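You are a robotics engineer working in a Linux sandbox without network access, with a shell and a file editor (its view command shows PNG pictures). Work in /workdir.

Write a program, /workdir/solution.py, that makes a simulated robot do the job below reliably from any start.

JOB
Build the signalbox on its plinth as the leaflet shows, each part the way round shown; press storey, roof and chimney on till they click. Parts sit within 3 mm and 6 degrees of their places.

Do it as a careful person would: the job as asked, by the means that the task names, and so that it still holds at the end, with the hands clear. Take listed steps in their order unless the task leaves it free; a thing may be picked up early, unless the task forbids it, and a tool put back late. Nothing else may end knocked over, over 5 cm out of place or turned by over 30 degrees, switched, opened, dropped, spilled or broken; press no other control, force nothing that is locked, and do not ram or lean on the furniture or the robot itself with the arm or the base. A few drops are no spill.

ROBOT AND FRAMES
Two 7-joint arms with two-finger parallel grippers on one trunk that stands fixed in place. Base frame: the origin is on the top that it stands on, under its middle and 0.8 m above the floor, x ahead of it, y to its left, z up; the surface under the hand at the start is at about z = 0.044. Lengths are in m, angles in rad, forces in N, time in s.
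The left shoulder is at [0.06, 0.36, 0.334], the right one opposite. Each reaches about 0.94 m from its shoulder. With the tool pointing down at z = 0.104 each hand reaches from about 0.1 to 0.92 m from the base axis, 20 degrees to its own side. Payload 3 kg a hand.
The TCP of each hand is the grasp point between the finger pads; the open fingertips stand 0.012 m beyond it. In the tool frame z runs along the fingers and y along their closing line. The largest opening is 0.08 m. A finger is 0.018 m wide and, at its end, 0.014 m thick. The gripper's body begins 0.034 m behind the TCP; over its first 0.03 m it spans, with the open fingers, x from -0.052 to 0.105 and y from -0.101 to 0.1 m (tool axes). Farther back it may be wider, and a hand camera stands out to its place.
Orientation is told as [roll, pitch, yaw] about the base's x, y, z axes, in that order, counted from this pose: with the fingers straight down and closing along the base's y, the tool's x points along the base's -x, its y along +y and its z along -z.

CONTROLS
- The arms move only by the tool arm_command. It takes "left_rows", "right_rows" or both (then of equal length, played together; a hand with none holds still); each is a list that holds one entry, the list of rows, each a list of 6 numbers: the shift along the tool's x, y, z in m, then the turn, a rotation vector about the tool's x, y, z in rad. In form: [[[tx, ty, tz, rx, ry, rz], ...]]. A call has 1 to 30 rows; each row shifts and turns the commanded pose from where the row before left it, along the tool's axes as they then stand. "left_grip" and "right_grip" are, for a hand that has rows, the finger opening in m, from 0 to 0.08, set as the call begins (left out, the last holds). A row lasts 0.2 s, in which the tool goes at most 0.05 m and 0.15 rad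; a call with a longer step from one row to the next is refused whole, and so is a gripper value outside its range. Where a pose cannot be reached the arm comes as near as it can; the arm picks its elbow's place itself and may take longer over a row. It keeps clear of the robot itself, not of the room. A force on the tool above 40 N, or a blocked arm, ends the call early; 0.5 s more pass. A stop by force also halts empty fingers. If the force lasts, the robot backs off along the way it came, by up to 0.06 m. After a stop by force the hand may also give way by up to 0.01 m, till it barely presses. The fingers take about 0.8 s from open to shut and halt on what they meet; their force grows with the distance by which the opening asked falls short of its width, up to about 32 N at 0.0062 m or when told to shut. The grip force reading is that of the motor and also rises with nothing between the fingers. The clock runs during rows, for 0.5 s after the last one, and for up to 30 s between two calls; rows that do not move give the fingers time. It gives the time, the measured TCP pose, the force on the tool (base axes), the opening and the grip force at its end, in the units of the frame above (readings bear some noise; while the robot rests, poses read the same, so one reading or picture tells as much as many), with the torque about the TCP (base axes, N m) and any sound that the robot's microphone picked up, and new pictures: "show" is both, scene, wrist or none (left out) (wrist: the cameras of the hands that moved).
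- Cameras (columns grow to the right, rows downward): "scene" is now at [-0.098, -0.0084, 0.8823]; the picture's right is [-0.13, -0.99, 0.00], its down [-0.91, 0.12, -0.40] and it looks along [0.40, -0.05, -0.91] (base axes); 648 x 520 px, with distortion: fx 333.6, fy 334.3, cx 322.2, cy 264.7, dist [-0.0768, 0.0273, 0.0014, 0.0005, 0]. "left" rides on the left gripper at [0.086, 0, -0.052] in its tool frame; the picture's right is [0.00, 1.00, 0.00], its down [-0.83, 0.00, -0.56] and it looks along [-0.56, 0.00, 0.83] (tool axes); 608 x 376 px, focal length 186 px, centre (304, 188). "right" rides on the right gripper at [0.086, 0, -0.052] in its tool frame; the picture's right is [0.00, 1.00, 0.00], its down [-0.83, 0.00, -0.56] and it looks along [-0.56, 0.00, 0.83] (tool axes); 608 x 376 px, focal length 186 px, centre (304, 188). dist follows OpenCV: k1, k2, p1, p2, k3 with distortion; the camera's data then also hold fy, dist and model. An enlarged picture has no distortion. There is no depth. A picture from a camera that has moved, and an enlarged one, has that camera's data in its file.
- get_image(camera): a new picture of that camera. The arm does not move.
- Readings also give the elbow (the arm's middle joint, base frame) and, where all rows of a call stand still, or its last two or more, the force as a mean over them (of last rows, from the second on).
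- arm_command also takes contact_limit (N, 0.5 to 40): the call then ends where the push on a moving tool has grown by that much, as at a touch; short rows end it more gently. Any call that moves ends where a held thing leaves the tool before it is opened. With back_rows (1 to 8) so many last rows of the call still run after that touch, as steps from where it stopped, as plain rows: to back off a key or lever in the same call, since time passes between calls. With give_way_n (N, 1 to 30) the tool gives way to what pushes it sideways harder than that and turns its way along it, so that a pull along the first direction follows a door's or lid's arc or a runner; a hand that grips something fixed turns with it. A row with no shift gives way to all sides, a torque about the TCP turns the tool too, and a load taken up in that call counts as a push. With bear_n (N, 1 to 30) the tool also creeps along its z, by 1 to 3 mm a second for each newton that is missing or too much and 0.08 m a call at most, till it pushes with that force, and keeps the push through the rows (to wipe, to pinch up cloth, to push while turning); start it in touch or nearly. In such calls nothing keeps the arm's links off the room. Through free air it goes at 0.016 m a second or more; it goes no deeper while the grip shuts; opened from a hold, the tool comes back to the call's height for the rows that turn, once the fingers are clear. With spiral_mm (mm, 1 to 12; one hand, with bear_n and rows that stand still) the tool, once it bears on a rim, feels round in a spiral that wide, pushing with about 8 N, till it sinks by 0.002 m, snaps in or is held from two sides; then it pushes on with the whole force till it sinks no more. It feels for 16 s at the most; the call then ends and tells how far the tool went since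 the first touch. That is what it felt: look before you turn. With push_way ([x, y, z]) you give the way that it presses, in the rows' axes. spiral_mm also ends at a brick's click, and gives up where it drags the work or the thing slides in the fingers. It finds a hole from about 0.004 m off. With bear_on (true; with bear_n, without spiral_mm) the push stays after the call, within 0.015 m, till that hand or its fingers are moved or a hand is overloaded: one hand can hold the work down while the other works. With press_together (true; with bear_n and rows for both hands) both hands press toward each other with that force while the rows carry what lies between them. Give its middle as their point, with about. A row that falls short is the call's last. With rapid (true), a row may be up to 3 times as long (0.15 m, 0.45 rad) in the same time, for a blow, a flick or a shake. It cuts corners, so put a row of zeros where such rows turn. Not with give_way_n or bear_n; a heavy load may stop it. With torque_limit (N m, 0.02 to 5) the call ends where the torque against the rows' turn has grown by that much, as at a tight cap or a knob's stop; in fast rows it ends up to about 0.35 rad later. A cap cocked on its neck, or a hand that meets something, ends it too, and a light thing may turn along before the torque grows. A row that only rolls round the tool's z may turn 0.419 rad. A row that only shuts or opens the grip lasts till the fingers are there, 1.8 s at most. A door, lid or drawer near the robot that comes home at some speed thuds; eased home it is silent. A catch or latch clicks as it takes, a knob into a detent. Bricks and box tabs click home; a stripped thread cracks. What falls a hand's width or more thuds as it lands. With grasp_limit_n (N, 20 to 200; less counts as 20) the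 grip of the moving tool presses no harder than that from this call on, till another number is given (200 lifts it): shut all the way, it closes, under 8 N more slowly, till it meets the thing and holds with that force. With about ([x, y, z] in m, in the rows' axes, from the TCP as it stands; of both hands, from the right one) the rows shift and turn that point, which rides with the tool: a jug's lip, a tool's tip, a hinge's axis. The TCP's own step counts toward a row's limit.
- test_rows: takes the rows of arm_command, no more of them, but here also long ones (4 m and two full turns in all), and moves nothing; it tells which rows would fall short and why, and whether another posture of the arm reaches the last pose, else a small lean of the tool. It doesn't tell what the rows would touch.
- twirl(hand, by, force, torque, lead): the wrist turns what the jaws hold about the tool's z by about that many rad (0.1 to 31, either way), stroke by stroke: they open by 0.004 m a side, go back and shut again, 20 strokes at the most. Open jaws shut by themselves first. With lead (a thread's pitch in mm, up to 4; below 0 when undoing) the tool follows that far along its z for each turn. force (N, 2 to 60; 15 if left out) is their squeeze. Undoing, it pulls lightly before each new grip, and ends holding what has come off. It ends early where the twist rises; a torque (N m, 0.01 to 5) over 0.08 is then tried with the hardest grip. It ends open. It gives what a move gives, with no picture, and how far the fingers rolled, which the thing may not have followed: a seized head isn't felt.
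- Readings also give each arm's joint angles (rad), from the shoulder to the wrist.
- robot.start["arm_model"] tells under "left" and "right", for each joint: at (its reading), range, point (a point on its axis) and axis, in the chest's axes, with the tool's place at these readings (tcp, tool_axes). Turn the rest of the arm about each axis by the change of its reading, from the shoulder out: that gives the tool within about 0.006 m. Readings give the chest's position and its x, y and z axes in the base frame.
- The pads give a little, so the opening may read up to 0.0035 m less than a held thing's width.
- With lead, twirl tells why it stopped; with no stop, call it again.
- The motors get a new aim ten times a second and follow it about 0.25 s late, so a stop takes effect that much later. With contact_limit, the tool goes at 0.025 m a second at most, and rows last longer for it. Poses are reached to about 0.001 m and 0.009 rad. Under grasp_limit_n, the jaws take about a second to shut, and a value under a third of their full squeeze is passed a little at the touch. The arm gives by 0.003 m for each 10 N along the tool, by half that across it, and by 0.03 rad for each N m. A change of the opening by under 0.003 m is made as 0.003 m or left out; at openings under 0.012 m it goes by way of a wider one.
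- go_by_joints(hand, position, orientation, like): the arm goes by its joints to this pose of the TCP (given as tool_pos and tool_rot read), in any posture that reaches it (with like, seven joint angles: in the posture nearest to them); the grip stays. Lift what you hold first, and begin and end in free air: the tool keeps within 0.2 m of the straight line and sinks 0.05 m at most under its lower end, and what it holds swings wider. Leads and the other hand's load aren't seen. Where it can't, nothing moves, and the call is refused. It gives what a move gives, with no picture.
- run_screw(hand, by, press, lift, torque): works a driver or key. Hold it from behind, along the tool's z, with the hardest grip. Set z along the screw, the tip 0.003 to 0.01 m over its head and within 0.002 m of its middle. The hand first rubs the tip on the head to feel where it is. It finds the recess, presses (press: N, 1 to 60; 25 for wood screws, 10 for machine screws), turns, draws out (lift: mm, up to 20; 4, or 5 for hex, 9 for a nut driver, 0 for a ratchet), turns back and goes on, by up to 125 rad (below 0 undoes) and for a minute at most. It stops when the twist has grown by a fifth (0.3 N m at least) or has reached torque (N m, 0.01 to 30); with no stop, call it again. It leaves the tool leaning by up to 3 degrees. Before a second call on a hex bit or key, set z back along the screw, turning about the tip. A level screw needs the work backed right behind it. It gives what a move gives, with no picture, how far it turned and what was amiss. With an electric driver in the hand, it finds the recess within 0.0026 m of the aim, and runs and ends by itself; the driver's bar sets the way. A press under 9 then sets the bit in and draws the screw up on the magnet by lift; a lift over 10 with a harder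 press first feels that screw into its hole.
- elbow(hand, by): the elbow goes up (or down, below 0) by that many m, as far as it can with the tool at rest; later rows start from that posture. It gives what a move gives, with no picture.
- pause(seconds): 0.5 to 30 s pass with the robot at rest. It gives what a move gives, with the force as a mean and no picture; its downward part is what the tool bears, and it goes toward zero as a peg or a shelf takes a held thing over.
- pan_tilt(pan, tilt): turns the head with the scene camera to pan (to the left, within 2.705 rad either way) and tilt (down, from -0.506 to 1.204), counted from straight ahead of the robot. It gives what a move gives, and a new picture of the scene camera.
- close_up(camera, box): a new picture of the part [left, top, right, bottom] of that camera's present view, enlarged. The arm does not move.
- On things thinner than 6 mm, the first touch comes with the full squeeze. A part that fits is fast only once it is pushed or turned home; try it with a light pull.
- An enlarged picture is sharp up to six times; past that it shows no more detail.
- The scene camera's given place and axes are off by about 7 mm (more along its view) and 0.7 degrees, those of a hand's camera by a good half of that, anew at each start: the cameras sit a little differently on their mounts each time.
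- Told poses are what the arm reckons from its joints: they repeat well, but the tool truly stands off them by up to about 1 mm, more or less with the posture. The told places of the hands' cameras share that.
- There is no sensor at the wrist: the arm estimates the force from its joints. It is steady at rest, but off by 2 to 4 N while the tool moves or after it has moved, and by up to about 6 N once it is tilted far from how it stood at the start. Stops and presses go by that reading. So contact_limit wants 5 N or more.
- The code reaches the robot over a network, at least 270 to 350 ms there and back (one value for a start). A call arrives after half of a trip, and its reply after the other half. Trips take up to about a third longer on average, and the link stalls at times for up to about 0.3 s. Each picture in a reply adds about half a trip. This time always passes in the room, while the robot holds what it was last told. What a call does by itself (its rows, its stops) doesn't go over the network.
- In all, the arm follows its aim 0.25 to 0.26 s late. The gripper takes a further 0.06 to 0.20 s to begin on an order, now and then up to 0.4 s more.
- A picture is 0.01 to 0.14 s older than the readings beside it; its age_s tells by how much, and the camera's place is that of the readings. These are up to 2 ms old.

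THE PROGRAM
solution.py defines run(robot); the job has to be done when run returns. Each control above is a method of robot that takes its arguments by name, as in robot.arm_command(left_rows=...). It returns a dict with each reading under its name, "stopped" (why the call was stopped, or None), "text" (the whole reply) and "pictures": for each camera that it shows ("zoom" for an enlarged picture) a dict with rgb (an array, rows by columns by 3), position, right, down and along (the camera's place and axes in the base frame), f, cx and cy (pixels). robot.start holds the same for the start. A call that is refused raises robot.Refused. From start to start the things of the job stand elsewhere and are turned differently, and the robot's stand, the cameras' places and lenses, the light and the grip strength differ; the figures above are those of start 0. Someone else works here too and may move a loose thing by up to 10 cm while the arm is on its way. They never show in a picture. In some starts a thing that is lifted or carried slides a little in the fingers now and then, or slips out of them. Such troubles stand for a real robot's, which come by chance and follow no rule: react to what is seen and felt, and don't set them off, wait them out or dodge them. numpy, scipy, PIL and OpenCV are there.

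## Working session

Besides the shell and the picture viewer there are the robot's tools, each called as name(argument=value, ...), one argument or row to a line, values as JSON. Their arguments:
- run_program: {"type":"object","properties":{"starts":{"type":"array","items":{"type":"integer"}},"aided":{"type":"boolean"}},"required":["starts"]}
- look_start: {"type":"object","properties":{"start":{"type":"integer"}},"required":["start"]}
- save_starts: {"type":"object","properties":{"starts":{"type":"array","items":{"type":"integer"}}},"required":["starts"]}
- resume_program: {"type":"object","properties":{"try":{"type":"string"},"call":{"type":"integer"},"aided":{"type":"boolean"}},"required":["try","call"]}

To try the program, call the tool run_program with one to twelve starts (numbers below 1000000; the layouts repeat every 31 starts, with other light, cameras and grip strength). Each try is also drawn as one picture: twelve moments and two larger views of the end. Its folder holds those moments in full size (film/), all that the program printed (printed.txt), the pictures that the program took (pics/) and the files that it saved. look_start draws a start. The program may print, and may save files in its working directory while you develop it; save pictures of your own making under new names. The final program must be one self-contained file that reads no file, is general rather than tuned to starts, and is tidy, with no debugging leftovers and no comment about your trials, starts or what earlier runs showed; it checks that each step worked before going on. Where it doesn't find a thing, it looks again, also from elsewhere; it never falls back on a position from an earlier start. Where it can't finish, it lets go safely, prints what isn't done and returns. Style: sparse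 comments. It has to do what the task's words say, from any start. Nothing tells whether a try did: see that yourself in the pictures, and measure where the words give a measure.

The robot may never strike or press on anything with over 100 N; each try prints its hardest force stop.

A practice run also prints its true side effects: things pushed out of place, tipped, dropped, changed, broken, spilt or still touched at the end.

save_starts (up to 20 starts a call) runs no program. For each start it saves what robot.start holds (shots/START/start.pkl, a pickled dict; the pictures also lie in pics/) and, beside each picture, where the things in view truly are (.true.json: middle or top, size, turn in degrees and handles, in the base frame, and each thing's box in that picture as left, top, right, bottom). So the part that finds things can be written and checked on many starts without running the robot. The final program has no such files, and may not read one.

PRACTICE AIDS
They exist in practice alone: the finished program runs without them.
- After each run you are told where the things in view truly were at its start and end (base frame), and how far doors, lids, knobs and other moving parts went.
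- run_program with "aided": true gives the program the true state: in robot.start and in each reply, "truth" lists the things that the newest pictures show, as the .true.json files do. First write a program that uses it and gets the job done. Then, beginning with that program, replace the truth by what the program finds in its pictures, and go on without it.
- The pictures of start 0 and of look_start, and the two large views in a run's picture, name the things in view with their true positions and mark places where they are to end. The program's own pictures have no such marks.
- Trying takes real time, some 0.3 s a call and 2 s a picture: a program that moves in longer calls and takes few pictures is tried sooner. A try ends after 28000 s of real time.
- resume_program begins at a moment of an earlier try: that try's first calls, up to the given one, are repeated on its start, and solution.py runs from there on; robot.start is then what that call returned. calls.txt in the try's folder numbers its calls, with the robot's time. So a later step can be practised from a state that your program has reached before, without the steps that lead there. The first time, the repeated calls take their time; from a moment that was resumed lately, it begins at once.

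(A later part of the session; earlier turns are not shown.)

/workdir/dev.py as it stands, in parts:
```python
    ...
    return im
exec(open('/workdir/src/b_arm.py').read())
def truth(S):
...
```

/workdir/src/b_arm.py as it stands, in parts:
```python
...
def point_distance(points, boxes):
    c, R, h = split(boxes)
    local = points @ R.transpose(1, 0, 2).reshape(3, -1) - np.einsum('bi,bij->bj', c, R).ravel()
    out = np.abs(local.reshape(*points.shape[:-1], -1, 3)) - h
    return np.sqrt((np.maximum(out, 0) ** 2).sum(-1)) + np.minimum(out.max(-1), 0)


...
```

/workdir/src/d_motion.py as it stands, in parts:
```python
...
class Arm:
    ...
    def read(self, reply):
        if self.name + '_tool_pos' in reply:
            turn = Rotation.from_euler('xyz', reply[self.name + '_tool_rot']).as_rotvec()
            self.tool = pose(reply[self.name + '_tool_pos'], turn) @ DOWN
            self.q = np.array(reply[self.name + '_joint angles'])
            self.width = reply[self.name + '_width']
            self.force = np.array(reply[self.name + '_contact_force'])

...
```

```bash
cd /workdir && cat src/d_motion.py src/e_parts.py
```

```text
# ---------------------------------------------------------------- motion

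class Trouble(Exception):
    pass


class NoWay(Trouble):
    pass


class Arm:
    def __init__(self, rig, name):
        self.rig, self.name = rig, name
        start = rig.robot.start
        self.kin = Kinematics(start['arm_model'][name], np.array(start['chest position']))
        self.read(start)
        self.aim = self.tool.copy()
        self.opening = self.width
        self.load = np.zeros((0, 15))
        self.mount_error, self.white = np.eye(4), np.ones(3, np.float32)
        self.other = None

    def read(self, reply):
        if self.name + '_tool_pos' in reply:
            turn = Rotation.from_euler('xyz', reply[self.name + '_tool_rot']).as_rotvec()
            self.tool = pose(reply[self.name + '_tool_pos'], turn) @ DOWN
            self.q = np.array(reply[self.name + '_joint angles'])
            self.width = reply[self.name + '_width']
            self.force = np.array(reply[self.name + '_contact_force'])

    def link_margin(self, q, scene):
        """Room that the links have beyond a safety distance, for each posture."""
        kin, rival = self.kin, self.other.kin
        balls, size = kin.balls(q), kin.ball_size
        links = slice(4, kin.arm_balls)
        free = point_distance(balls[:, links], scene).min(2) - size[links] - 0.008
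        theirs = np.linalg.norm(balls[:, 2:, None] - rival.balls(self.other.q), axis=3) - rival.ball_size
        own = np.linalg.norm(balls[:, 11:, None] - balls[:, None, :4], axis=3) - size[:4]
        shy = size + np.where(np.arange(len(size)) < kin.arm_balls, 0.058, 0.025)
        return np.min([free.min(1), (theirs.min(2) - shy[2:]).min(1), (own.min(2) - size[11:]).min(1) - 0.018], axis=0)

    def surroundings(self, scene):
        return np.vstack([scene, ROBOT_BOXES, carried(self.other.tool, self.other.load)])

    def outline(self):
        return np.vstack([hand_boxes(self.width), self.load])

    def bulk(self):
        """Boxes for the hand and the links as they stand."""
        balls, size = self.kin.balls(self.q)[0, :self.kin.arm_balls], self.kin.ball_size[:self.kin.arm_balls]
        links = np.c_[balls, np.tile(np.eye(3).ravel(), (len(balls), 1)), np.outer(size, [0.8] * 3)]
        return np.vstack([carried(self.tool, hand_boxes(self.width)), links])

    def margin(self, q, scene):
        q, scene = np.atleast_2d(q), self.surroundings(scene)
        return np.minimum(separation(carried(self.kin.forward(q), self.outline()), scene), self.link_margin(q, scene))

    def reach(self, goals, scene):
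        """The best posture for each tool pose, and how good it is (below 0: there is none)."""
        which, q = self.kin.postures(np.asarray(goals))
        best, merit = np.zeros((len(goals), 7)), np.full(len(goals), -1.0)
        if len(q):
            value = np.minimum(self.link_margin(q, self.surroundings(scene)) / 0.03, (self.kin.slack(q) - 0.08) / 0.25)
            value = np.minimum(value, 1) / (1 + 0.1 * q[:, 2] ** 2 + 0.03 * q[:, 4] ** 2 + 0.01 * np.abs(q - self.q).sum(1))
            order = np.argsort(value)
            best[which[order]], merit[which[order]] = q[order], value[order]
        return best, merit

    def route(self, goal, scene):
        """Joint waypoints to goal: straight if that is free, else from two random trees."""
        need = min(0.015, self.margin([self.q, goal], scene).min() - 0.002)

        def free(a, b):
            steps = np.linspace(a, b, 2 + int(np.abs(b - a).max() / 0.03))
            return all(self.margin(steps[k::4], scene).min() > need for k in range(min(4, len(steps))))

        if free(self.q, goal):
            return [self.q, goal]
        trees = [[[self.q]], [[goal]]]
        low = np.maximum(np.minimum(self.q, goal) - 0.7, self.kin.low + 0.1)
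        high = np.minimum(np.maximum(self.q, goal) + 0.7, self.kin.high - 0.1)
        for k in range(900):
            mine, theirs = trees[k % 2], trees[1 - k % 2]
            aim = self.rig.random.uniform(low, high)
            if k < 6:
                raised = shift(z=0.06 * (1 + k // 2)) @ self.kin.forward(mine[0][0])
                aim = self.kin.follow(raised, mine[0])[0][0]
            branch = min(mine, key=lambda path: np.linalg.norm(path[-1] - aim))
            new = branch[-1] + (aim - branch[-1]) * min(1, 0.6 / (np.linalg.norm(aim - branch[-1]) + 1e-9))
            if not free(branch[-1], new):
                continue
            mine.append(branch + [new])
            meet = min(theirs, key=lambda path: np.linalg.norm(path[-1] - new))
            if free(new, meet[-1]):
                path = (mine[-1] + meet[::-1])[::-1 if k % 2 else 1]
                short = [0]
                while short[-1] < len(path) - 1:
                    i = short[-1]
                    short.append(next(j for j in range(len(path) - 1, i, -1) if j == i + 1 or free(path[i], path[j])))
                return [path[i] for i in short]
        raise NoWay('no free way for the %s arm' % self.name)

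    def travel(self, goal, scene):
        path = self.route(goal, scene)
        for a, b in zip(path, path[1:]):
            self._swing(a, b)

    def _swing(self, a, b, depth=0):
        tools = self.kin.forward(np.linspace(a, b, 11))
        track = tools[:, :3, 3]
        bulge = np.linalg.norm(track - np.linspace(track[0], track[-1], 11), axis=1).max()
        sag = min(track[0, 2], track[-1, 2]) - track[:, 2].min()
        if bulge < 0.12 and sag < 0.03:
            angles = Rotation.from_matrix((tools[-1] @ DOWN)[:3, :3]).as_euler('xyz')
            try:
                reply = self.rig.call('go_by_joints', hand=self.name, position=track[-1].tolist(),
                                      orientation=angles.tolist(), like=b.tolist())
            except self.rig.robot.Refused:
                if depth >= 3:
                    raise NoWay('the %s arm refused its way' % self.name)
            else:
                self.aim = self.tool.copy() if reply['stopped'] else tools[-1]
                if reply['stopped']:
                    raise Trouble(reply['stopped'])
                return
        self._swing(a, (a + b) / 2, depth + 1)
        self._swing((a + b) / 2, b, depth + 1)

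    def rows(self, goals, step):
        rows, at = [], self.aim
        for goal in goals:
            distance, angle = gap(at, goal)
            n = max(1, int(np.ceil(max(distance / step, angle / min(0.12, 8 * step)) - 1e-6)))
            track = [blend(at, goal, k / n) for k in range(n + 1)]
            rows += [np.r_[D[:3, 3], turn_of(D)].tolist() for D in (inv(a) @ b for a, b in zip(track, track[1:]))]
            at = goal
        return rows

    def move(self, *goals, step=0.02, grip=None, **options):
        """Move in straight lines through the tool poses; tells why it stopped, if it did."""
        rows = self.rows(goals, step)
        if grip is not None:
            self.opening = options[self.name + '_grip'] = float(np.clip(grip, 0, 0.08))
        for k in range(0, len(rows), 30):
            reply = self.rig.call('arm_command', **{self.name + '_rows': [rows[k:k + 30]]}, **options)
            if reply['stopped']:
                self.aim = self.tool.copy()
                return reply['stopped']
        distance, angle = gap(goals[-1], self.tool)
        self.aim = goals[-1].copy() if distance < 0.006 and angle < 0.06 else self.tool.copy()
        return None

    def grip(self, opening, **options):
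        return self.move(self.aim, grip=opening, **options)


class Rig:
    def __init__(self, robot):
        self.robot = robot
        self.random = np.random.default_rng(0)
        self.left, self.right = Arm(self, 'left'), Arm(self, 'right')
        self.left.other, self.right.other = self.right, self.left
        self.arms = [self.left, self.right]
        self.heard = []

    def call(self, control, **arguments):
        reply = getattr(self.robot, control)(**arguments)
        for arm in self.arms:
            arm.read(reply)
        return reply


# ---------------------------------------------------------------- the kit (mm; x toward the stairs, y to the back)

def plinth_pieces():
    post = [block((49, 58), (23, 32), (0, 60), CREAM), block((46, 49), (28.4, 32), (0, 59.4), CREAM),
            block((46, 49.6), (20, 23.6), (0, 59.4), CREAM), block((54.4, 58), (20, 23), (0, 59.4), CREAM)]
    return ([block((-73, 97), (-48, 48), (-10, 0), CREAM)] + mirrored(post)
            + rim((59.6, 87.7), (-41, 31.2), (0, 4.5), 2.75, CREAM))


def panel(xs, zs, layer, colour):
    return block(xs, (-2 - 0.02 * layer, 2 + 0.02 * layer), zs, colour)


def wall_pieces(half):
    return [block((-half, half), (-2, 2), (0, 59.9), BRICK), block((-half, half), (-2, 2), (59.9, 60), CREAM)]


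def window_pieces():
    window = [panel((12.4, 31.6), (18.5, 43.5), 1, CREAM), panel((10.7, 33.3), (43.5, 47), 1, CREAM)]
    window += [panel(xs, zs, 2, BLACK) for xs in ((14.2, 21.2), (22.8, 29.8)) for zs in ((20, 31), (32.7, 43.3))]
    return wall_pieces(48.5) + mirrored(window, sy=(1,))


def door_pieces():
    return wall_pieces(22.5) + [panel((-10.8, 10.8), (1, 49.7), 1, CREAM), panel((-12.3, 12.3), (49.7, 53), 1, CREAM),
                                panel((-9.3, 9.3), (1, 49.7), 2, GREEN)]


def floor_pieces():
    angles = np.arange(17) * np.pi / 8
    ring = [(np.array([(-36 + r * np.cos(a), 11 + r * np.sin(a), z) for r in (7.3, 9.7) for a in pair for z in (9, 14)]), STEEL)
            for pair in zip(angles, angles[1:])]
    return ([block((-58, 58), (-32, 32), (5.1, 9), GREEN), block((-54.1, 54.1), (-26, 26), (8, 9.02), WOOD),
             block((-45.6, 45.6), (-23, 23), (0, 5.1), PLAIN)] + ring
            + mirrored([block((45.7, 52.6), (18.65, 25.5), (9, 13), GREEN)]) + rim((-25, 37), (-18, 0), (9, 17.9), 2.5, BLACK))


def heater_pieces():
    return ([rod(0, 0, 6.4, (0, 22), BLACK), rod(0, 0, (6.4, 5), (22, 24.5), BLACK), rod(0, 0, 2, (24.5, 43.5), BLACK)]
            + [rod(0, 0, 6.55, (z - 0.5, z + 0.5), BUSY) for z in (6.5, 14.5, 21.5)])


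def lever_pieces():
    pieces = [block((-28, 28), (-6, 6), (0, 18), BLACK)]
    for x in (-22.5, -13.5, -4.5, 4.5, 13.5, 22.5):
        pieces += [block((x - 1.7, x + 1.7), (-5.1, 5.1), (17, 18.3), BUSY), rod(x, 0, 1.1, (32.3, 38.3), STEEL),
                   block((x - 1, x + 1), (-1.3, 1.3), (18.3, 32.3), BUSY)]
    return pieces


def storey_pieces():
    def band(zs, colour):
        return rim((-56, 56), (-29, 29), zs, 3, colour)

    pieces = band((0, 21), CREAM) + band((21, 24), GREEN) + band((51, 56), GREEN)
    pieces += mirrored([block((51, 56), (26, 29), (24, 51), CREAM), block((53, 56), (24, 26), (24, 51), CREAM)])
    pieces += mirrored([block((x - 1, x + 1), (26, 29), (24, 51), CREAM) for x in (-36, -18, 0, 18, 36)], sx=(1,))
    pieces += mirrored([block((53, 56), (-1, 1), (24, 51), CREAM)], sy=(1,))
    return pieces + [block((55.5, 56.2), (2, 23), (0, 37.5), GREEN)]


def roof_pieces():
    def gable(half, lift, colour):
        profile = ((-35.6, 5), (35.6, 5), (35.6, 5.4 + lift), (-35.6, 5.4 + lift), (0, 22.4 + lift))
        return np.array([(x, y, z) for x in (-half, half) for y, z in profile]), colour

    return [gable(62.9, 1, SLATE), gable(63, 0, PLAIN), block((-52, 52), (-25, 25), (0, 5), PLAIN)] + rim((-39, -21), (-9, 9), (18, 34), 4.3, STEEL)


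def chimney_pieces():
    tip = np.array([(x * r, y * r, z) for x in (1, -1) for y in (1, -1) for r, z in ((2.9, 0), (4, 1.3), (4, 9))])
    return ([(tip, BRICK), block((-7, 7), (-7, 7), (9, 26.8), BRICK), block((-8, 8), (-8, 8), (26.8, 29.4), CREAM),
             rod(0, 0, (3.9, 3.1), (29.4, 38.7), BRICK), rod(0, 0, 3.7, (38.7, 39.7), BRICK)])


def stairs_pieces():
    pieces = [block((-11, 11), (-33, 33), (0, 6.5), GREEN)]
    for k in range(8):
        y, z = -27.7 + 5.19 * k, 13.6 + 7.2 * k
        back = 33 if k == 7 else y + 5.19
        pieces += [block((-11, 11), (y, back), (6.5, z - 0.8), GREEN), block((-11, 11), (y - 0.6, back), (z - 0.8, z), WOOD)]
    return pieces


class Part:
    """A part of the kit. Each face pair is: closing axis, its span, the spans of the other two axes, and a merit."""

    def __init__(self, name, pieces, colour, turns, body, faces=(), seat=(0, 0, 0), yaw=0, depth=0, base='plinth', presses=()):
        self.name, self.colour, self.turns, self.faces, self.base = name, colour, turns, faces, base
        self.shape = Shape(pieces, 1.5 if np.ptp(np.vstack([v for v, _ in pieces]), axis=0).max() < 70 else 2.5)
        self.body = np.array([solid(*spans) for spans in body])
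        self.seat, self.depth = shift(*np.multiply(seat, MM)) @ rot_z(yaw * DEG), depth * MM
        self.presses = np.multiply(presses, MM)
        self.pose, self.fitted = None, False

    def boxes(self):
        return carried(self.pose, self.body)

    def middle(self):
        return apply(self.pose, self.shape.centre)

    def outline(self, T=None):
        return apply(self.pose if T is None else T, self.shape.corners)


def plinth_part():
    posts = [((46 * x, 58 * x), (20 * y, 32 * y), (0, 60)) for x in (1, -1) for y in (1, -1)]
    return Part('plinth', plinth_pieces(), CREAM, 1, posts + [((-73, 97), (-48, 48), (-10, 0)), ((59.6, 87.7), (-41, 31.2), (0, 4.5))])


def wall_part(name, pieces, half, seat, yaw):
    spans = ((-half, half), (-2, 2), (0, 60))
    return Part(name, pieces, BRICK, 2, [spans], [(1, spans, 1), (0, spans, 0.6), (2, spans, 0.3)], seat, yaw, 60, presses=[(0, 0, 60)])


def kit_parts():
    slab, slot = ((-58, 58), (-32, 32), (5, 9)), ((-25, 37), (-18, 0), (9, 18))
    drum, frame = ((-6.4, 6.4), (-6.4, 6.4), (0, 22)), ((-28, 28), (-6, 6), (0, 18))
    storey, socket = ((-56, 56), (-29, 29), (0, 56)), ((-39, -21), (-9, 9), (20, 34))
    eaves, stack = ((-63, 63), (-35.6, 35.6), (5, 7)), ((-7.5, 7.5), (-7.5, 7.5), (9, 29.4))
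    steps = [((-11, 11), (y, 33), (0, z)) for y, z in ((-33, 6.5), (-28.3, 20.8), (-17.9, 35.2), (-7.5, 49.6), (2.8, 64))]
    slopes = [((-63, 63), (-y, y), (5, z)) for y, z in ((27, 14.7), (18, 19.1), (9, 23.4))]
    return [
        wall_part('long blind wall', wall_pieces(48.5), 48.5, (0, 26, 0), 0),
        wall_part('short blind wall', wall_pieces(22.5), 22.5, (52, 0, 0), 90),
        wall_part('window wall', window_pieces(), 48.5, (0, -26, 0), 0),
        wall_part('door wall', door_pieces(), 22.5, (-52, 0, 0), 90),
        Part('floor', floor_pieces(), GREEN, 1, [slab, slot, ((-45.6, 45.6), (-23, 23), (0, 5)), ((-46, -26), (1, 21), (9, 14))],
             [(1, slot, 1), (1, slab, 1)], (0, 0, 55), depth=5, presses=[(6, -9, 18)]),
        Part('heater', heater_pieces(), BLACK, 16, [drum, ((-2, 2), (-2, 2), (22, 43.5))], [(1, drum, 1)],
             (-36, 11, 64), depth=5, base='floor', presses=[(0, 0, 43.5)]),
        Part('lever frame', lever_pieces(), BLACK, 2, [frame, ((-24, 24), (-1.3, 1.3), (18, 38.3))], [(1, frame, 1), (0, frame, 0.5)],
             (6, -9, 64), depth=9, base='floor', presses=[(0, 0, 38.3)]),
        Part('storey', storey_pieces(), GREEN, 1, [storey], [(1, storey, 1)], (0, 0, 64), depth=4, base='floor'),
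        Part('roof', roof_pieces(), SLATE, 1, [eaves, socket, ((-63, 63), (-35.6, 35.6), (5, 10.4)), ((-52, 52), (-25, 25), (0, 5))] + slopes,
             [(1, socket, 1), (1, eaves, 0.7)], (0, 0, 115), depth=5, base='storey', presses=[(0, 0, 23.4)]),
        Part('chimney', chimney_pieces(), BRICK, 4, [stack, ((-4, 4), (-4, 4), (0, 39.7))], [(1, stack, 1)],
             (-30, 0, 140), depth=9, base='roof', presses=[(0, 0, 39.7)]),
        Part('stairs', stairs_pieces(), GREEN, 1, steps, [(0, ((-11, 11), (-33, 33), (0, 64)), 1)], (73.65, -4.9, 0), depth=4.5),
    ]
```

```bash
cd /workdir && cat src/f_bench.py; echo ------; cat devtail.py; echo -----; cat body.py; echo -----; cat build_dev.sh; echo ----; cat off.py; echo ----; cat t2.py; echo ----; cat t3.py
```

```text
# ---------------------------------------------------------------- the bench, and looking at it

PARKED = np.array([0, -1.05, 0, 2.05, 0, 2.1, 0])
UNEXPLORED = np.array([solid((-100, 1200), (-900, 900), (-100, 120)), solid((360, 1200), (-900, 900), (0, 290)),
                       solid((550, 700), (-900, 900), (0, 1200), rot_z(53.3 * DEG))])
GROUND = np.array([solid((-900, 900), (-700, 900), (-100, -24)), solid((-251, 549), (-222, 98), (-100, -10))])
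FURNISHING = np.array([
    solid((122, 550), (0, 30), (0, 306), shift(0, -0.090, -0.005) @ rot_x(-30 * DEG)),
    solid((122, 550), (-60, 110), (-10, 40)), solid((122, 550), (-25, 110), (40, 100)), solid((122, 550), (10, 110), (100, 255)),
    solid((60, 900), (110, 600), (-24, 150)), solid((380, 650), (130, 330), (-24, 300)),
    solid((-400, 100), (110, 250), (-24, 20)), solid((-900, 900), (280, 400), (-24, 1200), rot_z(53.3 * DEG)),
    solid((-79, 103), (-54, 54), (-10, -4)), solid((440, 460), (-182, -162), (-10, 0))])
UPRIGHT = [np.eye(4)]
TOPPLED = [rot_x(np.pi / 2), rot_x(-np.pi / 2), rot_y(np.pi / 2), rot_y(-np.pi / 2), rot_x(np.pi)]


def lattice(xs, ys, step):
    x, y = np.meshgrid(np.arange(*xs, step), np.arange(*ys, step))
    return np.c_[x.ravel(), y.ravel(), np.zeros(x.size)]


def standing_at(points):
    poses = np.tile(np.eye(4), (len(points), 1, 1))
    poses[:, :3, 3] = points
    return poses


def in_sight(eyes, points, boxes):
    """For each eye, the share of the points that no box hides."""
    c, R, h = split(boxes)
    start = np.einsum('ebi,bij->ebj', eyes[:, None] - c, R)[:, None].astype(np.float32)
    rate = np.einsum('pbi,bij->pbj', points[:, None] - c, R).astype(np.float32) - start + np.float32(1e-9)
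    middle, spread = -start / rate, h.astype(np.float32) / np.abs(rate)
    enter, leave = (middle - spread).max(-1), (middle + spread).min(-1)
    return 1 - ((enter < leave) & (leave > 0) & (enter < 0.99)).any(2).mean(1)


class Bench(Rig):
    def __init__(self, robot):
        super().__init__(robot)
        self.plinth, self.parts = plinth_part(), kit_parts()
        self.named = {part.name: part for part in self.parts + [self.plinth]}
        self.racks = NOTHING

    def room(self):
        if self.plinth.pose is None:
            return UNEXPLORED
        return np.vstack([carried(self.plinth.pose, np.vstack([GROUND, FURNISHING])), self.racks])

    def scene(self, *left_out):
        things = [part for part in self.named.values() if part.pose is not None and part not in left_out]
        return np.vstack([self.room()] + [part.boxes() for part in things])

    def go(self, arm, q):
        arm.travel(q, self.scene())

    def park(self, arm):
        if np.abs(arm.q - PARKED).max() > 0.3:
            self.go(arm, PARKED)

    def snap(self, arm, points, margin=0.01):
        """An enlarged picture of the points from where the arm stands."""
        local = apply(inv(arm.tool @ CAMERA @ arm.mount_error), points)
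        depth = np.maximum(local[:, 2:], 0.03)
        uv, border = local[:, :2] / depth * FOCAL + FRAME / 2, margin / depth * FOCAL
        low, high = np.clip((uv - border).min(0), 0, FRAME), np.clip((uv + border).max(0), 0, FRAME)
        half = FRAME / 2 * np.clip(((high - low) / FRAME).max(), 1 / 6, 1)
        middle = np.clip((low + high) / 2, half, FRAME - half)
        box = np.round(np.r_[middle - half, middle + half]).astype(int).tolist()
        picture = self.call('close_up', camera=arm.name, box=box)['pictures']['zoom']
        return View(picture, arm, np.vstack([arm.bulk(), arm.other.bulk(), ROBOT_BOXES]))

    def viewpoints(self, arm, points, distance, slants, blockers):
        """Postures that give the arm's camera a sight of the points, with the way it looks and a merit for each."""
        aims = [rot_z(azimuth) @ rot_y(np.pi - slant * DEG) for slant in slants for azimuth in np.arange(12) * np.pi / 6]
        aims = shift(*(points.min(0) + points.max(0)) / 2) @ np.array(aims) @ shift(z=-distance)
        blockers = np.vstack([blockers, arm.other.bulk(), ROBOT_BOXES])
        share = in_sight(aims[:, :3, 3], points[::1 + len(points) // 40], blockers)
        share /= max(share.max(), 0.01)
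        good = share >= 0.6
        holds = np.array([rot_z(roll * DEG) @ rot_x(-0.25) @ inv(CAMERA) for roll in (90, 30, 150, -90)])
        goals = (aims[good, None] @ holds).reshape(-1, 4, 4)
        ways, share = np.repeat(aims[good, :3, 2], len(holds), axis=0), np.repeat(share[good], len(holds))
        scene = self.scene()
        free = separation(carried(goals, arm.outline()), arm.surroundings(scene)) > 0.025
        q, merit = arm.reach(goals[free], scene)
        merit = np.minimum(merit, 0.7) * share[free] ** 2
        return q[merit > 0.05], ways[free][merit > 0.05], merit[merit > 0.05]

    def look(self, arm, points, distance, slants=(25, 40), count=2, blockers=None, unlike=(), margin=0.01):
        """Pictures of the points from ways that differ among themselves and from those of the given views."""
        q, ways, merit = self.viewpoints(arm, points, distance, slants, self.room() if blockers is None else blockers)
        used, views = [unit(points.mean(0) - view.camera[:3, 3]) for view in unlike], []
        for _ in range(count + 4):
            if len(views) == count or not (merit > 0).any():
                break
            apart = np.linalg.norm(np.cross(ways[:, None], used), axis=2).min(1) if used else 1
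            k = np.argmax(merit * (0.05 + apart) / (1 + 0.05 * np.abs(q - arm.q).sum(1)))
            merit[k] = 0
            try:
                self.go(arm, q[k])
            except NoWay:
                continue
            used.append(ways[k])
            views.append(self.snap(arm, points, margin))
        return views

    def places(self, points, scene):
        """Poses at the points on which a loose part can rest: level, or sloping over the board's edge."""
        table, board = carried(self.plinth.pose, GROUND)
        low, high = table[2] + table[14], board[2] + board[14]
        points = np.c_[points[:, :2], np.full(len(points), high)]
        edge = board[None] + np.r_[np.zeros(14), 1]
        out = point_distance(points, edge)[:, 0]
        level = standing_at(points - np.outer(out > 0, UP) * (high - low))
        near = np.abs(out - 0.01) < 0.035
        fall = np.hstack([point_distance(points[near] + MM * axis, edge) - out[near, None] for axis in np.eye(3)[:2]])
        sloping = standing_at(points[near] - np.outer(np.clip(0.25 * out[near], -0.004, 0.012), UP))
        sloping[:, :3, :3] = Rotation.from_rotvec(0.25 * np.cross(UP, unit(np.c_[fall, 0 * out[near]]))).as_matrix()
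        places = np.vstack([level, sloping])
        return places[point_distance(places[:, :3, 3] + (0, 0, 0.016), np.vstack([scene, ROBOT_BOXES])).min(1) > 0]

    def find_plinth(self):
        self.park(self.right)
        area, views = lattice((0.25, 0.56), (-0.1, 0.26), 0.007) + (0, 0, 0.014), []
        for _ in range(3):
            views += self.look(self.left, area, 0.45, (15, 30), 3, NOTHING, views)
            self.left.white = white_of(views)
            for guess in sweep(self.plinth, UPRIGHT, standing_at(area), views, NOTHING, self.random, 3)[0]:
                if self.sight_in(self.left, guess):
                    return
        raise Trouble('the plinth is not to be seen')

    def sight_in(self, arm, guess):
        """Calibrate the arm's camera on the plinth."""
        shape, views = self.plinth.shape, []
        for _ in range(2):
            views += self.look(arm, self.plinth.outline(guess), 0.25 if self.plinth.pose is not None else 0.36,
                               (20, 35, 50), 4, NOTHING if self.plinth.pose is None else None, views)
            arm.mount_error = np.eye(4)
            found = calibrate(arm, shape, guess, views, self.random)
            self.note('calibrate', arm.name, found.share, found.pose)
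            if found.share > 0.6:
                self.plinth.pose = shift(*found.pose[:3, 3]) @ rot_z(turn_of(found.pose)[2])
                return True
        return False

    def note(self, *words):
        pass
------


import pickle, time
NAMES = {'plinth': 'stone plinth', 'floor': 'plank floor', 'heater': 'black model heater', 'storey': 'glazed storey', 'roof': 'slate roof', 'chimney': 'brick chimney', 'stairs': 'green staircase'}
def desc(T): return '%s %s' % (np.round(T[:3, 3] * 1e3, 1), np.round(Rotation.from_matrix(T[:3, :3]).as_euler('xyz', True), 1))
class Dev(BASE):
    def __init__(s, robot):
        s.log = []; s.truth = {}; s.tag = ''; s.t = 0; s.n = 0
        super().__init__(robot); s.take(robot.start)
    def take(s, r):
        for t in r.get('truth') or []:
            if 'size' in t: s.truth[t['name']] = t
    def call(s, c, **a):
        try: r = super().call(c, **a)
        except s.robot.Refused as e:
            s.note('REFUSED', c, str(e)[:150]); raise
        s.take(r); s.t = r.get('time_s', s.t); s.n += 1
        if r['stopped']: s.note('stop', c, r['stopped'][:110])
        if c == 'close_up': s.pic = r['pictures']['zoom']
        return r
    def snap(s, arm, points, *a, **k):
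        v = super().snap(arm, points, *a, **k); v.id = len(s.log)
        s.log.append(dict(tag=s.tag, cam=arm.name, pic=s.pic, hands=v.hands, mount=arm.mount_error.copy(), white=arm.white, TL=s.left.tool, TR=s.right.tool, wl=s.left.width, wr=s.right.width,
                          truth=dict(s.truth), t=s.t, poses={n: (p.pose, p.fitted) for n, p in s.named.items()}))
        return v
    def note(s, *w):
        print('[%d %.0fs p%d]' % (s.n, s.t, len(s.log)), *[desc(x) if getattr(x, 'shape', 0) == (4, 4) else np.round(x, 3) if isinstance(x, (float, np.floating, np.ndarray)) else x for x in w])
    def save(s): pickle.dump(s.log, open('log.pkl', 'wb'))
-----
def run(robot):
    d = Dev(robot); L, R = d.left, d.right
    try:
        d.tag = 'plinth'; d.find_plinth()
        K = d.plinth.pose
        d.tag = 'survey'
        everywhere = d.places((0.08, 0.56), (-0.52, 0.46), 0.03)
        def patch(arm, x, y):
            pts = everywhere[np.linalg.norm(everywhere[:, :2] - (x, y), axis=1) < 0.19]
            return d.look(arm, pts + (0, 0, 0.02), 0.42, (5, 20, 32), 2)
        patch(L, 0.42, 0.25); patch(L, 0.23, 0.25); patch(L, 0.24, -0.02)
        d.park(L)
        d.tag = 'white'; v = patch(R, 0.24, -0.1); R.white = white_of(v)
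        d.tag = 'plinth'; d.sight_in(R, K)
        d.tag = 'survey'; patch(R, 0.22, -0.33)
        for p in d.parts:
            t = d.truth.get(NAMES.get(p.name, p.name))
            if t: p.pose = shift(*t['centre']) @ rot_z(t['yaw'] * DEG) @ shift(*-p.shape.centre)
        for A in (R, L):
            d.park(A.other)
            for p in d.parts:
                if p.pose is not None and (p.middle()[1] < 0.05) == (A is R) and 'blind' not in p.name:
                    d.tag = p.name
                    v = d.look(A, p.outline(), 0.25, (20, 35, 50), 2, d.scene(p), margin=0.025)
                    if len(v) < 2: d.note('few views', p.name, A.name, len(v))
        d.note('end')
    finally:
        d.save()
-----
cd /workdir; (cat src/[a-f]_*.py; echo; if [ -f src/g_build.py ]; then sed '/^def run(robot)/,$d' src/g_build.py; echo "BASE = Builder"; else echo "BASE = Bench"; fi; cat devtail.py body.py) > solution.py; python3 -c "import ast;ast.parse(open('solution.py').read())"
----
from dev import *
import time,types
exec(open('/workdir/src/d_motion.py').read());exec(open('/workdir/src/f_bench.py').read())
def mkviews(L,final=True):
    arms={n:types.SimpleNamespace(name=n,mount_error=np.eye(4),white=np.ones(3,np.float32)) for n in('left','right')}
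    vs=[]
    for i,l in enumerate(L):
        a=arms[l['cam']];a.mount_error=l['mount'];a.white=l['white']
        v=View(l['pic'],a,l['hands']);v.tag=l['tag'];v.id=i;v.l=l;vs.append(v)
    return arms,vs
def show(v,items,scale=1.5,crop=True,gain=1.3):
    o=types.SimpleNamespace(rgb=v.rgb,T=v.camera,proj=lambda P:v.project(P)[0])
    im=draw(o,items,scale,crop,gain).copy()
    if im.size: cv2.putText(im,'%d %s'%(v.id,v.arm.name[0]),(3,14),0,0.5,(0,255,255))
    return im
rng=np.random.default_rng(0)
import glob
RUNS=[os.path.basename(r) for r in sorted(glob.glob('/workdir/runs/012_*'))]
B=Bench(types.SimpleNamespace(start=pickle.load(open('/workdir/shots/0/start.pkl','rb'))))
PT=B.named
NAMES={'plinth': 'stone plinth', 'floor': 'plank floor', 'heater': 'black model heater', 'storey': 'glazed storey', 'roof': 'slate roof', 'chimney': 'brick chimney', 'stairs': 'green staircase'}
def desc(T): return '%s %s'%(np.round(T[:3,3]*1e3,1),np.round(Rotation.from_matrix(T[:3,:3]).as_euler('xyz',True),2))
def tr(L,n): return L[-1]['truth'].get(NAMES.get(n,n))
def prep(run):
    L=load(run);arms,vs=mkviews(L);cal=pickle.load(open('/workdir/cal.pkl','rb'))
    B.plinth.pose=L[-1]['poses']['plinth'][0]
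    if run in cal:
        for n,a in arms.items(): a.mount_error=cal[run][0][n]
        B.plinth.pose=cal[run][1]
    for p in B.parts: p.pose=None
    return L,vs
def err(p,T,t):
    d=np.linalg.norm(apply(T,p.shape.centre)-t['centre'])*1e3
    per=360/p.turns;y=(heading(T)/DEG-t['yaw']+per/2)%per-per/2
    return d,y,np.arccos(np.clip(T[2,2],-1,1))/DEG-t['tilt']
def truepose(p,L,views):
    t=tr(L,p.name);c=t['centre'];G=[]
    if t['tilt']>60:
        for r in TOPPLED[:4]:
            for y in np.arange(24)*np.pi/12: G.append(shift(*c)@rot_z(y)@r@shift(*-p.shape.centre))
    else:
        a=t['tilt']*DEG
        for y in np.arange(12)*np.pi/6: G.append(shift(*c)@pose(turn=(a*np.cos(y),a*np.sin(y),0))@rot_z(t['yaw']*DEG)@shift(*-p.shape.centre))
    G=np.array(G);P,s=climb(p.shape,G,views,[.003]*3,rng,150,20)
    P,s=climb(p.shape,P[:5],views,[.003]*3+[.0015]*5,rng,300)
    return fit(p.shape,P[0],views).pose
----
from off import *
TP=pickle.load(open('tp.pkl','rb'))
def same(p,A,Bp):
    if p.name=='heater': return np.linalg.norm(apply(A,p.shape.centre)-apply(Bp,p.shape.centre))<0.008
    return min(np.linalg.norm(p.outline(A@rot_z(k*2*np.pi/p.turns))-p.outline(Bp),axis=1).mean() for k in range(p.turns))<0.009
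for run in RUNS[int(sys.argv[1])::2]:
    L,vs=prep(run);print(run);out=[]
    for name in ['window wall','door wall','long blind wall','short blind wall','roof','storey','floor','stairs','chimney','heater','lever frame']:
        p=PT[name]
        sv=[v.behind(B.scene()) for v in vs if v.tag in('survey','white')]
        places=B.places(lattice((0.08,0.53),(-0.52,0.46),0.007),B.scene())
        T=TP[run,name];t0=time.time()
        rests=UPRIGHT+({'chimney':TOPPLED[:1],'lever frame':TOPPLED[:1],'stairs':TOPPLED[2:4]}.get(p.name,[]))
        P,s=sweep(p,rests,places,sv,B.scene(),rng,6)
        k=[i for i in range(len(P)) if same(p,P[i],T)]
        far=[round(float(x),2) for x,Q in zip(s,P) if np.linalg.norm(apply(Q,p.shape.centre)-apply(T,p.shape.centre))>0.025]
        out.append('%s %s %.2f/%s'%(name[:6],'' if k[:1]==[0] else 'RANK%s'%k[:1],s[0],far[:1]))
        p.pose=P[0]
        if 'wall' in name:
            pass
    print('  ',' | '.join(out))
----
from off import *
TP=pickle.load(open('tp.pkl','rb'))
def same(p,A,Bp):
    if p.name=='heater': return np.linalg.norm(apply(A,p.shape.centre)-apply(Bp,p.shape.centre))*1e3
    return min(np.linalg.norm(p.outline(A@rot_z(k*2*np.pi/p.turns))-p.outline(Bp),axis=1).mean() for k in range(p.turns))*1e3
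def judge(p,T,vs):
    f=fit(p.shape,T,vs);each=[fit(p.shape,f.pose,[v],(1.0,0.6,0.5),(f.pose,np.diag(np.repeat([1*MM,0.5*DEG],3)**-2.))) for v in vs]
    return f.pose,np.mean([e.share for e in each]),np.mean([likeness(p.shape,e.pose[None],[v],0.0008,400)[0] for e,v in zip(each,vs)])
for run in RUNS[int(sys.argv[1])::2]:
    L,vs=prep(run);print(run)
    for name in ['window wall','door wall','roof','storey','floor','stairs','chimney','heater','lever frame']:
        p=PT[name]
        for q in B.parts: q.pose=None if q is p else TP[run,q.name]
        cv=[v.behind(B.scene()) for v in vs if v.tag==name];T=TP[run,name];t0=time.time()
        c=apply(T,p.shape.centre)+rng.normal(size=3)*0.005
        places=B.places(lattice((c[0]-.02,c[0]+.02),(c[1]-.02,c[1]+.02),0.005),B.scene())
        P,s=sweep(p,UPRIGHT+TOPPLED,places,cv,B.scene(),rng,4)
        J=[judge(p,Q,cv) for Q in climb(p.shape,P,cv,[.0015]*4,rng,300)[0]]
        print('  %-11s %.1fs'%(name,time.time()-t0),' | '.join('%4.1fmm %.2f %.2f'%(same(p,j[0],T),j[1],j[2]) for j in J))
```

View /workdir/start0/pics/000_scene.png

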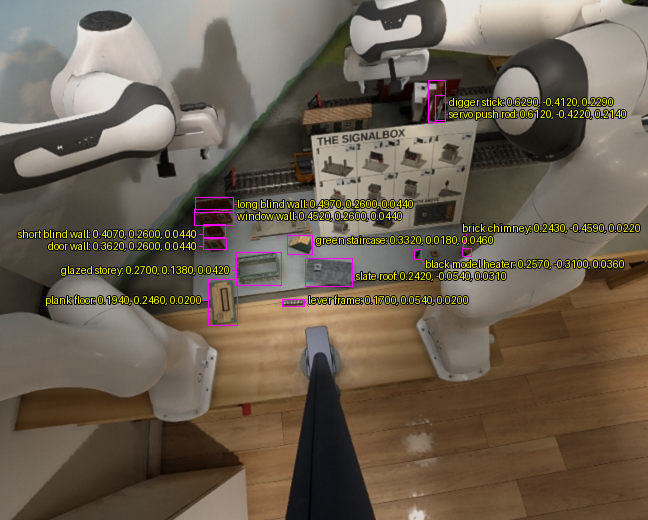

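```bash
cd /workdir && python3 - <<'E'
import re
s=open('src/b_arm.py').read()
s=s.replace("local.reshape(*points.shape[:-1], -1, 3)","local.reshape(*points.shape[:-1], len(boxes), 3)")
open('src/b_arm.py','w').write(s)
E
(python3 t3.py 0 > o0.txt 2>&1 & python3 t3.py 1 > o1.txt 2>&1; wait); cat o0.txt o1.txt
```

```text
012_start62
  window wall 1.4s  0.6mm 0.93 0.36 | 41.9mm 0.83 0.23 | 41.9mm 0.83 0.21 | 71.1mm 0.32 0.06
  door wall   1.5s  0.0mm 0.83 0.32 | 54.4mm 0.56 0.18 | 54.4mm 0.56 0.17 |  8.0mm 0.38 0.10
  roof        3.6s  0.0mm 0.87 0.40 | 122.0mm 0.57 0.32 | 19.4mm 0.30 0.22 | 22.0mm 0.24 0.19
  storey      2.5s  0.0mm 0.78 0.26 | 123.1mm 0.77 0.25 | 52.1mm 0.32 0.00 | 127.9mm 0.21 -0.01
  floor       2.1s  0.0mm 0.88 0.36 | 108.9mm 0.66 0.24 | 98.2mm 0.52 0.09 | 51.8mm 0.34 0.04
  stairs      2.8s  2.2mm 0.78 0.25 | 72.4mm 0.47 0.08 | 68.4mm 0.52 0.09 | 62.7mm 0.42 0.07
  chimney     1.5s  0.1mm 0.76 0.27 |  0.1mm 0.76 0.27 |  3.4mm 0.54 0.22 |  2.9mm 0.46 0.18
  heater      1.6s  7.0mm 0.53 0.19 |  5.3mm 0.38 0.16 |  4.9mm 0.39 0.15 |  7.3mm 0.47 0.06
  lever frame 2.2s  0.1mm 0.81 0.31 | 25.6mm 0.33 0.07 | 17.6mm 0.44 0.13 | 10.6mm 0.34 0.12
012_start65
  window wall 2.1s  0.0mm 0.93 0.37 | 41.9mm 0.75 0.23 | 42.0mm 0.65 0.24 | 64.3mm 0.50 0.09
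  door wall   1.5s  0.0mm 0.81 0.30 | 54.5mm 0.68 0.22 | 54.4mm 0.57 0.16 | 15.2mm 0.43 0.03
  roof        2.2s  0.0mm 0.90 0.47 | 123.0mm 0.80 0.45 | 86.4mm 0.37 0.18 | 107.4mm 0.30 0.17
  storey      3.2s  0.0mm 0.89 0.28 | 122.1mm 0.39 0.04 | 54.4mm 0.32 0.01 | 119.4mm 0.46 0.03
  floor       2.8s  0.0mm 0.90 0.33 | 108.9mm 0.68 0.21 | 98.0mm 0.76 0.17 | 51.9mm 0.48 0.06
  stairs      2.7s  0.0mm 0.85 0.30 |  3.1mm 0.53 0.18 | 71.1mm 0.33 0.06 | 61.6mm 0.21 0.03
  chimney     1.6s  0.0mm 0.93 0.36 |  0.0mm 0.92 0.34 |  0.0mm 0.93 0.32 |  0.0mm 0.93 0.33
  heater      1.6s  0.0mm 0.87 0.41 | 11.0mm 0.46 0.21 | 15.0mm 0.43 0.18 | 17.3mm 0.45 0.19
  lever frame 2.5s  0.0mm 0.93 0.40 |  0.0mm 0.93 0.40 |  4.0mm 0.69 0.27 | 36.8mm 0.25 0.07
012_start68
  window wall 2.1s  0.0mm 0.88 0.36 | 41.9mm 0.71 0.18 | 41.9mm 0.71 0.21 | 69.9mm 0.37 0.03
  door wall   1.6s  0.0mm 0.88 0.38 | 54.4mm 0.68 0.25 | 54.4mm 0.68 0.23 | 10.7mm 0.52 0.11
  roof        3.1s  0.0mm 0.88 0.44 | 123.0mm 0.78 0.41 | 31.7mm 0.38 0.19 | 32.4mm 0.43 0.18
  storey      3.0s  0.0mm 0.88 0.26 | 123.1mm 0.86 0.26 | 50.3mm 0.43 0.08 | 81.4mm 0.26 0.03
  floor       3.1s  0.0mm 0.90 0.34 | 108.9mm 0.66 0.20 | 98.1mm 0.70 0.12 | 51.7mm 0.59 0.09
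  stairs      3.0s  0.0mm 0.89 0.34 | 44.1mm 0.23 0.10 | 66.6mm 0.23 0.05 | 73.3mm 0.44 0.12
  chimney     1.5s  0.0mm 0.85 0.39 |  0.0mm 0.84 0.36 |  0.0mm 0.85 0.34 |  0.0mm 0.83 0.35
  heater      1.3s  0.0mm 0.88 0.40 |  7.3mm 0.47 0.16 |  6.9mm 0.48 0.14 |  7.4mm 0.50 0.17
  lever frame 2.5s  0.0mm 0.86 0.37 |  4.5mm 0.61 0.26 | 37.6mm 0.32 0.08 | 34.7mm 0.37 0.06
012_start74
  window wall 2.4s  0.0mm 0.96 0.39 | 41.9mm 0.74 0.24 | 41.9mm 0.71 0.23 | 64.0mm 0.54 0.11
  door wall   1.8s  0.0mm 0.84 0.31 | 54.5mm 0.72 0.25 | 54.5mm 0.73 0.23 | 32.3mm 0.40 0.16
  roof        2.8s  0.0mm 0.94 0.46 | 123.0mm 0.84 0.43 | 44.3mm 0.46 0.20 | 116.7mm 0.22 0.11
  storey      3.5s 123.1mm 0.89 0.30 |  0.0mm 0.89 0.30 | 123.3mm 0.48 0.04 | 73.5mm 0.38 0.02
  floor       2.9s  0.0mm 0.89 0.32 | 108.9mm 0.71 0.18 | 51.6mm 0.70 0.12 | 98.0mm 0.62 0.08
  stairs      2.8s  0.0mm 0.95 0.31 | 71.1mm 0.48 0.11 | 73.3mm 0.43 0.10 | 32.0mm 0.38 0.08
  chimney     1.9s  0.0mm 0.92 0.33 |  0.0mm 0.92 0.32 |  0.0mm 0.92 0.31 |  0.0mm 0.91 0.30
  heater      1.4s  0.2mm 0.86 0.38 | 11.7mm 0.47 0.21 | 14.3mm 0.43 0.19 | 12.5mm 0.29 0.11
  lever frame 1.2s  0.0mm 0.86 0.29 |  9.0mm 0.48 0.14 | 33.6mm 0.39 0.10 | 33.8mm 0.32 0.06
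012_start64
  window wall 2.0s  0.1mm 0.93 0.38 | 41.9mm 0.83 0.23 | 42.0mm 0.67 0.24 | 70.4mm 0.31 0.01
  door wall   1.6s  0.0mm 0.83 0.30 | 54.5mm 0.71 0.23 | 54.5mm 0.71 0.22 | 25.6mm 0.58 0.17
  roof        2.4s  0.0mm 0.93 0.46 | 123.2mm 0.71 0.40 | 95.2mm 0.41 0.21 | 122.6mm 0.41 0.19
  storey      4.9s  0.0mm 0.87 0.27 | 123.1mm 0.86 0.25 | 123.1mm 0.59 0.09 | 69.2mm 0.30 -0.04
  floor       2.9s  0.0mm 0.89 0.33 | 108.9mm 0.67 0.18 | 98.0mm 0.67 0.12 | 52.1mm 0.62 0.11
  stairs      2.5s  0.0mm 0.88 0.28 | 71.0mm 0.24 0.10 | 74.4mm 0.27 0.03 | 43.8mm 0.25 0.07
  chimney     1.4s  0.0mm 0.89 0.37 |  0.1mm 0.88 0.35 |  0.1mm 0.87 0.34 |  0.0mm 0.87 0.32
  heater      1.8s  0.0mm 0.89 0.42 |  6.8mm 0.53 0.18 |  6.7mm 0.53 0.20 |  6.6mm 0.52 0.16
  lever frame 2.2s  0.0mm 0.80 0.29 | 29.7mm 0.32 0.05 | 13.8mm 0.24 0.07 | 19.9mm 0.36 0.07
012_start67
  window wall 1.8s  0.0mm 0.94 0.37 | 41.9mm 0.75 0.22 | 41.9mm 0.75 0.22 | 63.6mm 0.47 0.08
  door wall   2.0s  0.7mm 0.83 0.30 | 54.5mm 0.62 0.19 | 54.5mm 0.69 0.22 | 42.6mm 0.38 0.05
  roof        3.2s  0.0mm 0.92 0.50 | 123.0mm 0.83 0.48 | 87.9mm 0.48 0.22 | 91.7mm 0.45 0.16
  storey      4.4s 18.1mm 0.33 0.01 | 98.9mm 0.26 0.02 | 91.5mm 0.24 0.01 | 87.5mm 0.22 -0.01
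  floor       4.1s  0.0mm 0.88 0.35 | 98.0mm 0.70 0.17 | 108.9mm 0.68 0.21 | 51.3mm 0.64 0.10
  stairs      2.6s  0.0mm 0.94 0.42 | 55.7mm 0.30 0.05 | 72.6mm 0.31 0.08 | 48.8mm 0.25 0.05
  chimney     1.5s  0.0mm 0.92 0.36 |  0.0mm 0.91 0.35 |  0.0mm 0.91 0.33 |  0.0mm 0.92 0.34
  heater      1.4s  0.0mm 0.88 0.41 | 18.5mm 0.43 0.18 | 15.7mm 0.46 0.20 | 13.8mm 0.41 0.17
  lever frame 2.2s  4.0mm 0.69 0.26 | 22.7mm 0.35 0.14 | 37.8mm 0.37 0.11 | 37.6mm 0.28 0.11
012_start70
  window wall 1.8s  0.6mm 0.88 0.35 | 41.9mm 0.74 0.24 | 41.8mm 0.57 0.18 | 57.0mm 0.67 0.18
  door wall   1.6s  0.0mm 0.90 0.36 | 54.4mm 0.64 0.25 | 54.5mm 0.65 0.21 | 63.0mm 0.33 0.05
  roof        2.6s  0.0mm 0.91 0.46 | 123.1mm 0.83 0.46 | 42.7mm 0.40 0.14 | 123.1mm 0.25 0.21
  storey      3.6s  0.0mm 0.84 0.27 | 123.1mm 0.83 0.25 | 19.6mm 0.49 0.11 | 134.4mm 0.37 0.06
  floor       2.9s  0.0mm 0.89 0.33 | 108.9mm 0.69 0.21 | 52.0mm 0.67 0.14 | 17.1mm 0.51 0.14
  stairs      2.4s  0.0mm 0.86 0.32 | 71.3mm 0.43 0.18 | 49.1mm 0.17 0.08 | 38.0mm 0.18 0.11
  chimney     1.6s  0.0mm 0.92 0.34 |  0.1mm 0.91 0.33 |  0.1mm 0.91 0.32 |  0.1mm 0.91 0.30
  heater      1.1s  2.2mm 0.56 0.24 |  4.9mm 0.35 0.08 | 14.1mm 0.30 0.12 |  4.7mm 0.34 0.11
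  lever frame 2.4s  1.3mm 0.80 0.39 | 21.3mm 0.26 0.16 | 12.5mm 0.36 0.17 | 30.4mm 0.36 0.14
012_start77
  window wall 1.9s  0.0mm 0.92 0.36 | 41.9mm 0.82 0.22 | 41.9mm 0.82 0.22 | 63.0mm 0.45 0.07
  door wall   1.8s  0.0mm 0.81 0.30 | 54.5mm 0.58 0.17 | 54.5mm 0.69 0.21 | 43.2mm 0.36 -0.02
  roof        3.3s  0.0mm 0.92 0.50 | 123.0mm 0.84 0.47 | 23.0mm 0.47 0.28 | 119.0mm 0.29 0.21
  storey      3.3s 129.1mm 0.49 0.10 | 20.2mm 0.37 0.07 | 128.4mm 0.34 0.06 | 86.3mm 0.18 0.00
  floor       3.2s  0.0mm 0.87 0.33 | 108.9mm 0.71 0.20 | 98.0mm 0.65 0.13 | 25.0mm 0.44 0.11
  stairs      2.5s  1.0mm 0.85 0.29 | 71.1mm 0.58 0.12 | 49.0mm 0.24 0.07 | 66.8mm 0.44 0.03
  chimney     0.7s  0.0mm 0.91 0.34 |  0.0mm 0.91 0.33 |  0.0mm 0.90 0.31 |  0.0mm 0.91 0.31
  heater      0.6s  0.0mm 0.88 0.37 |  6.9mm 0.56 0.20 |  0.8mm 0.58 0.09 |  0.9mm 0.59 0.09
  lever frame 0.9s  0.0mm 0.86 0.21 |  0.0mm 0.86 0.19 |  9.0mm 0.67 0.13 | 16.1mm 0.36 0.06
```

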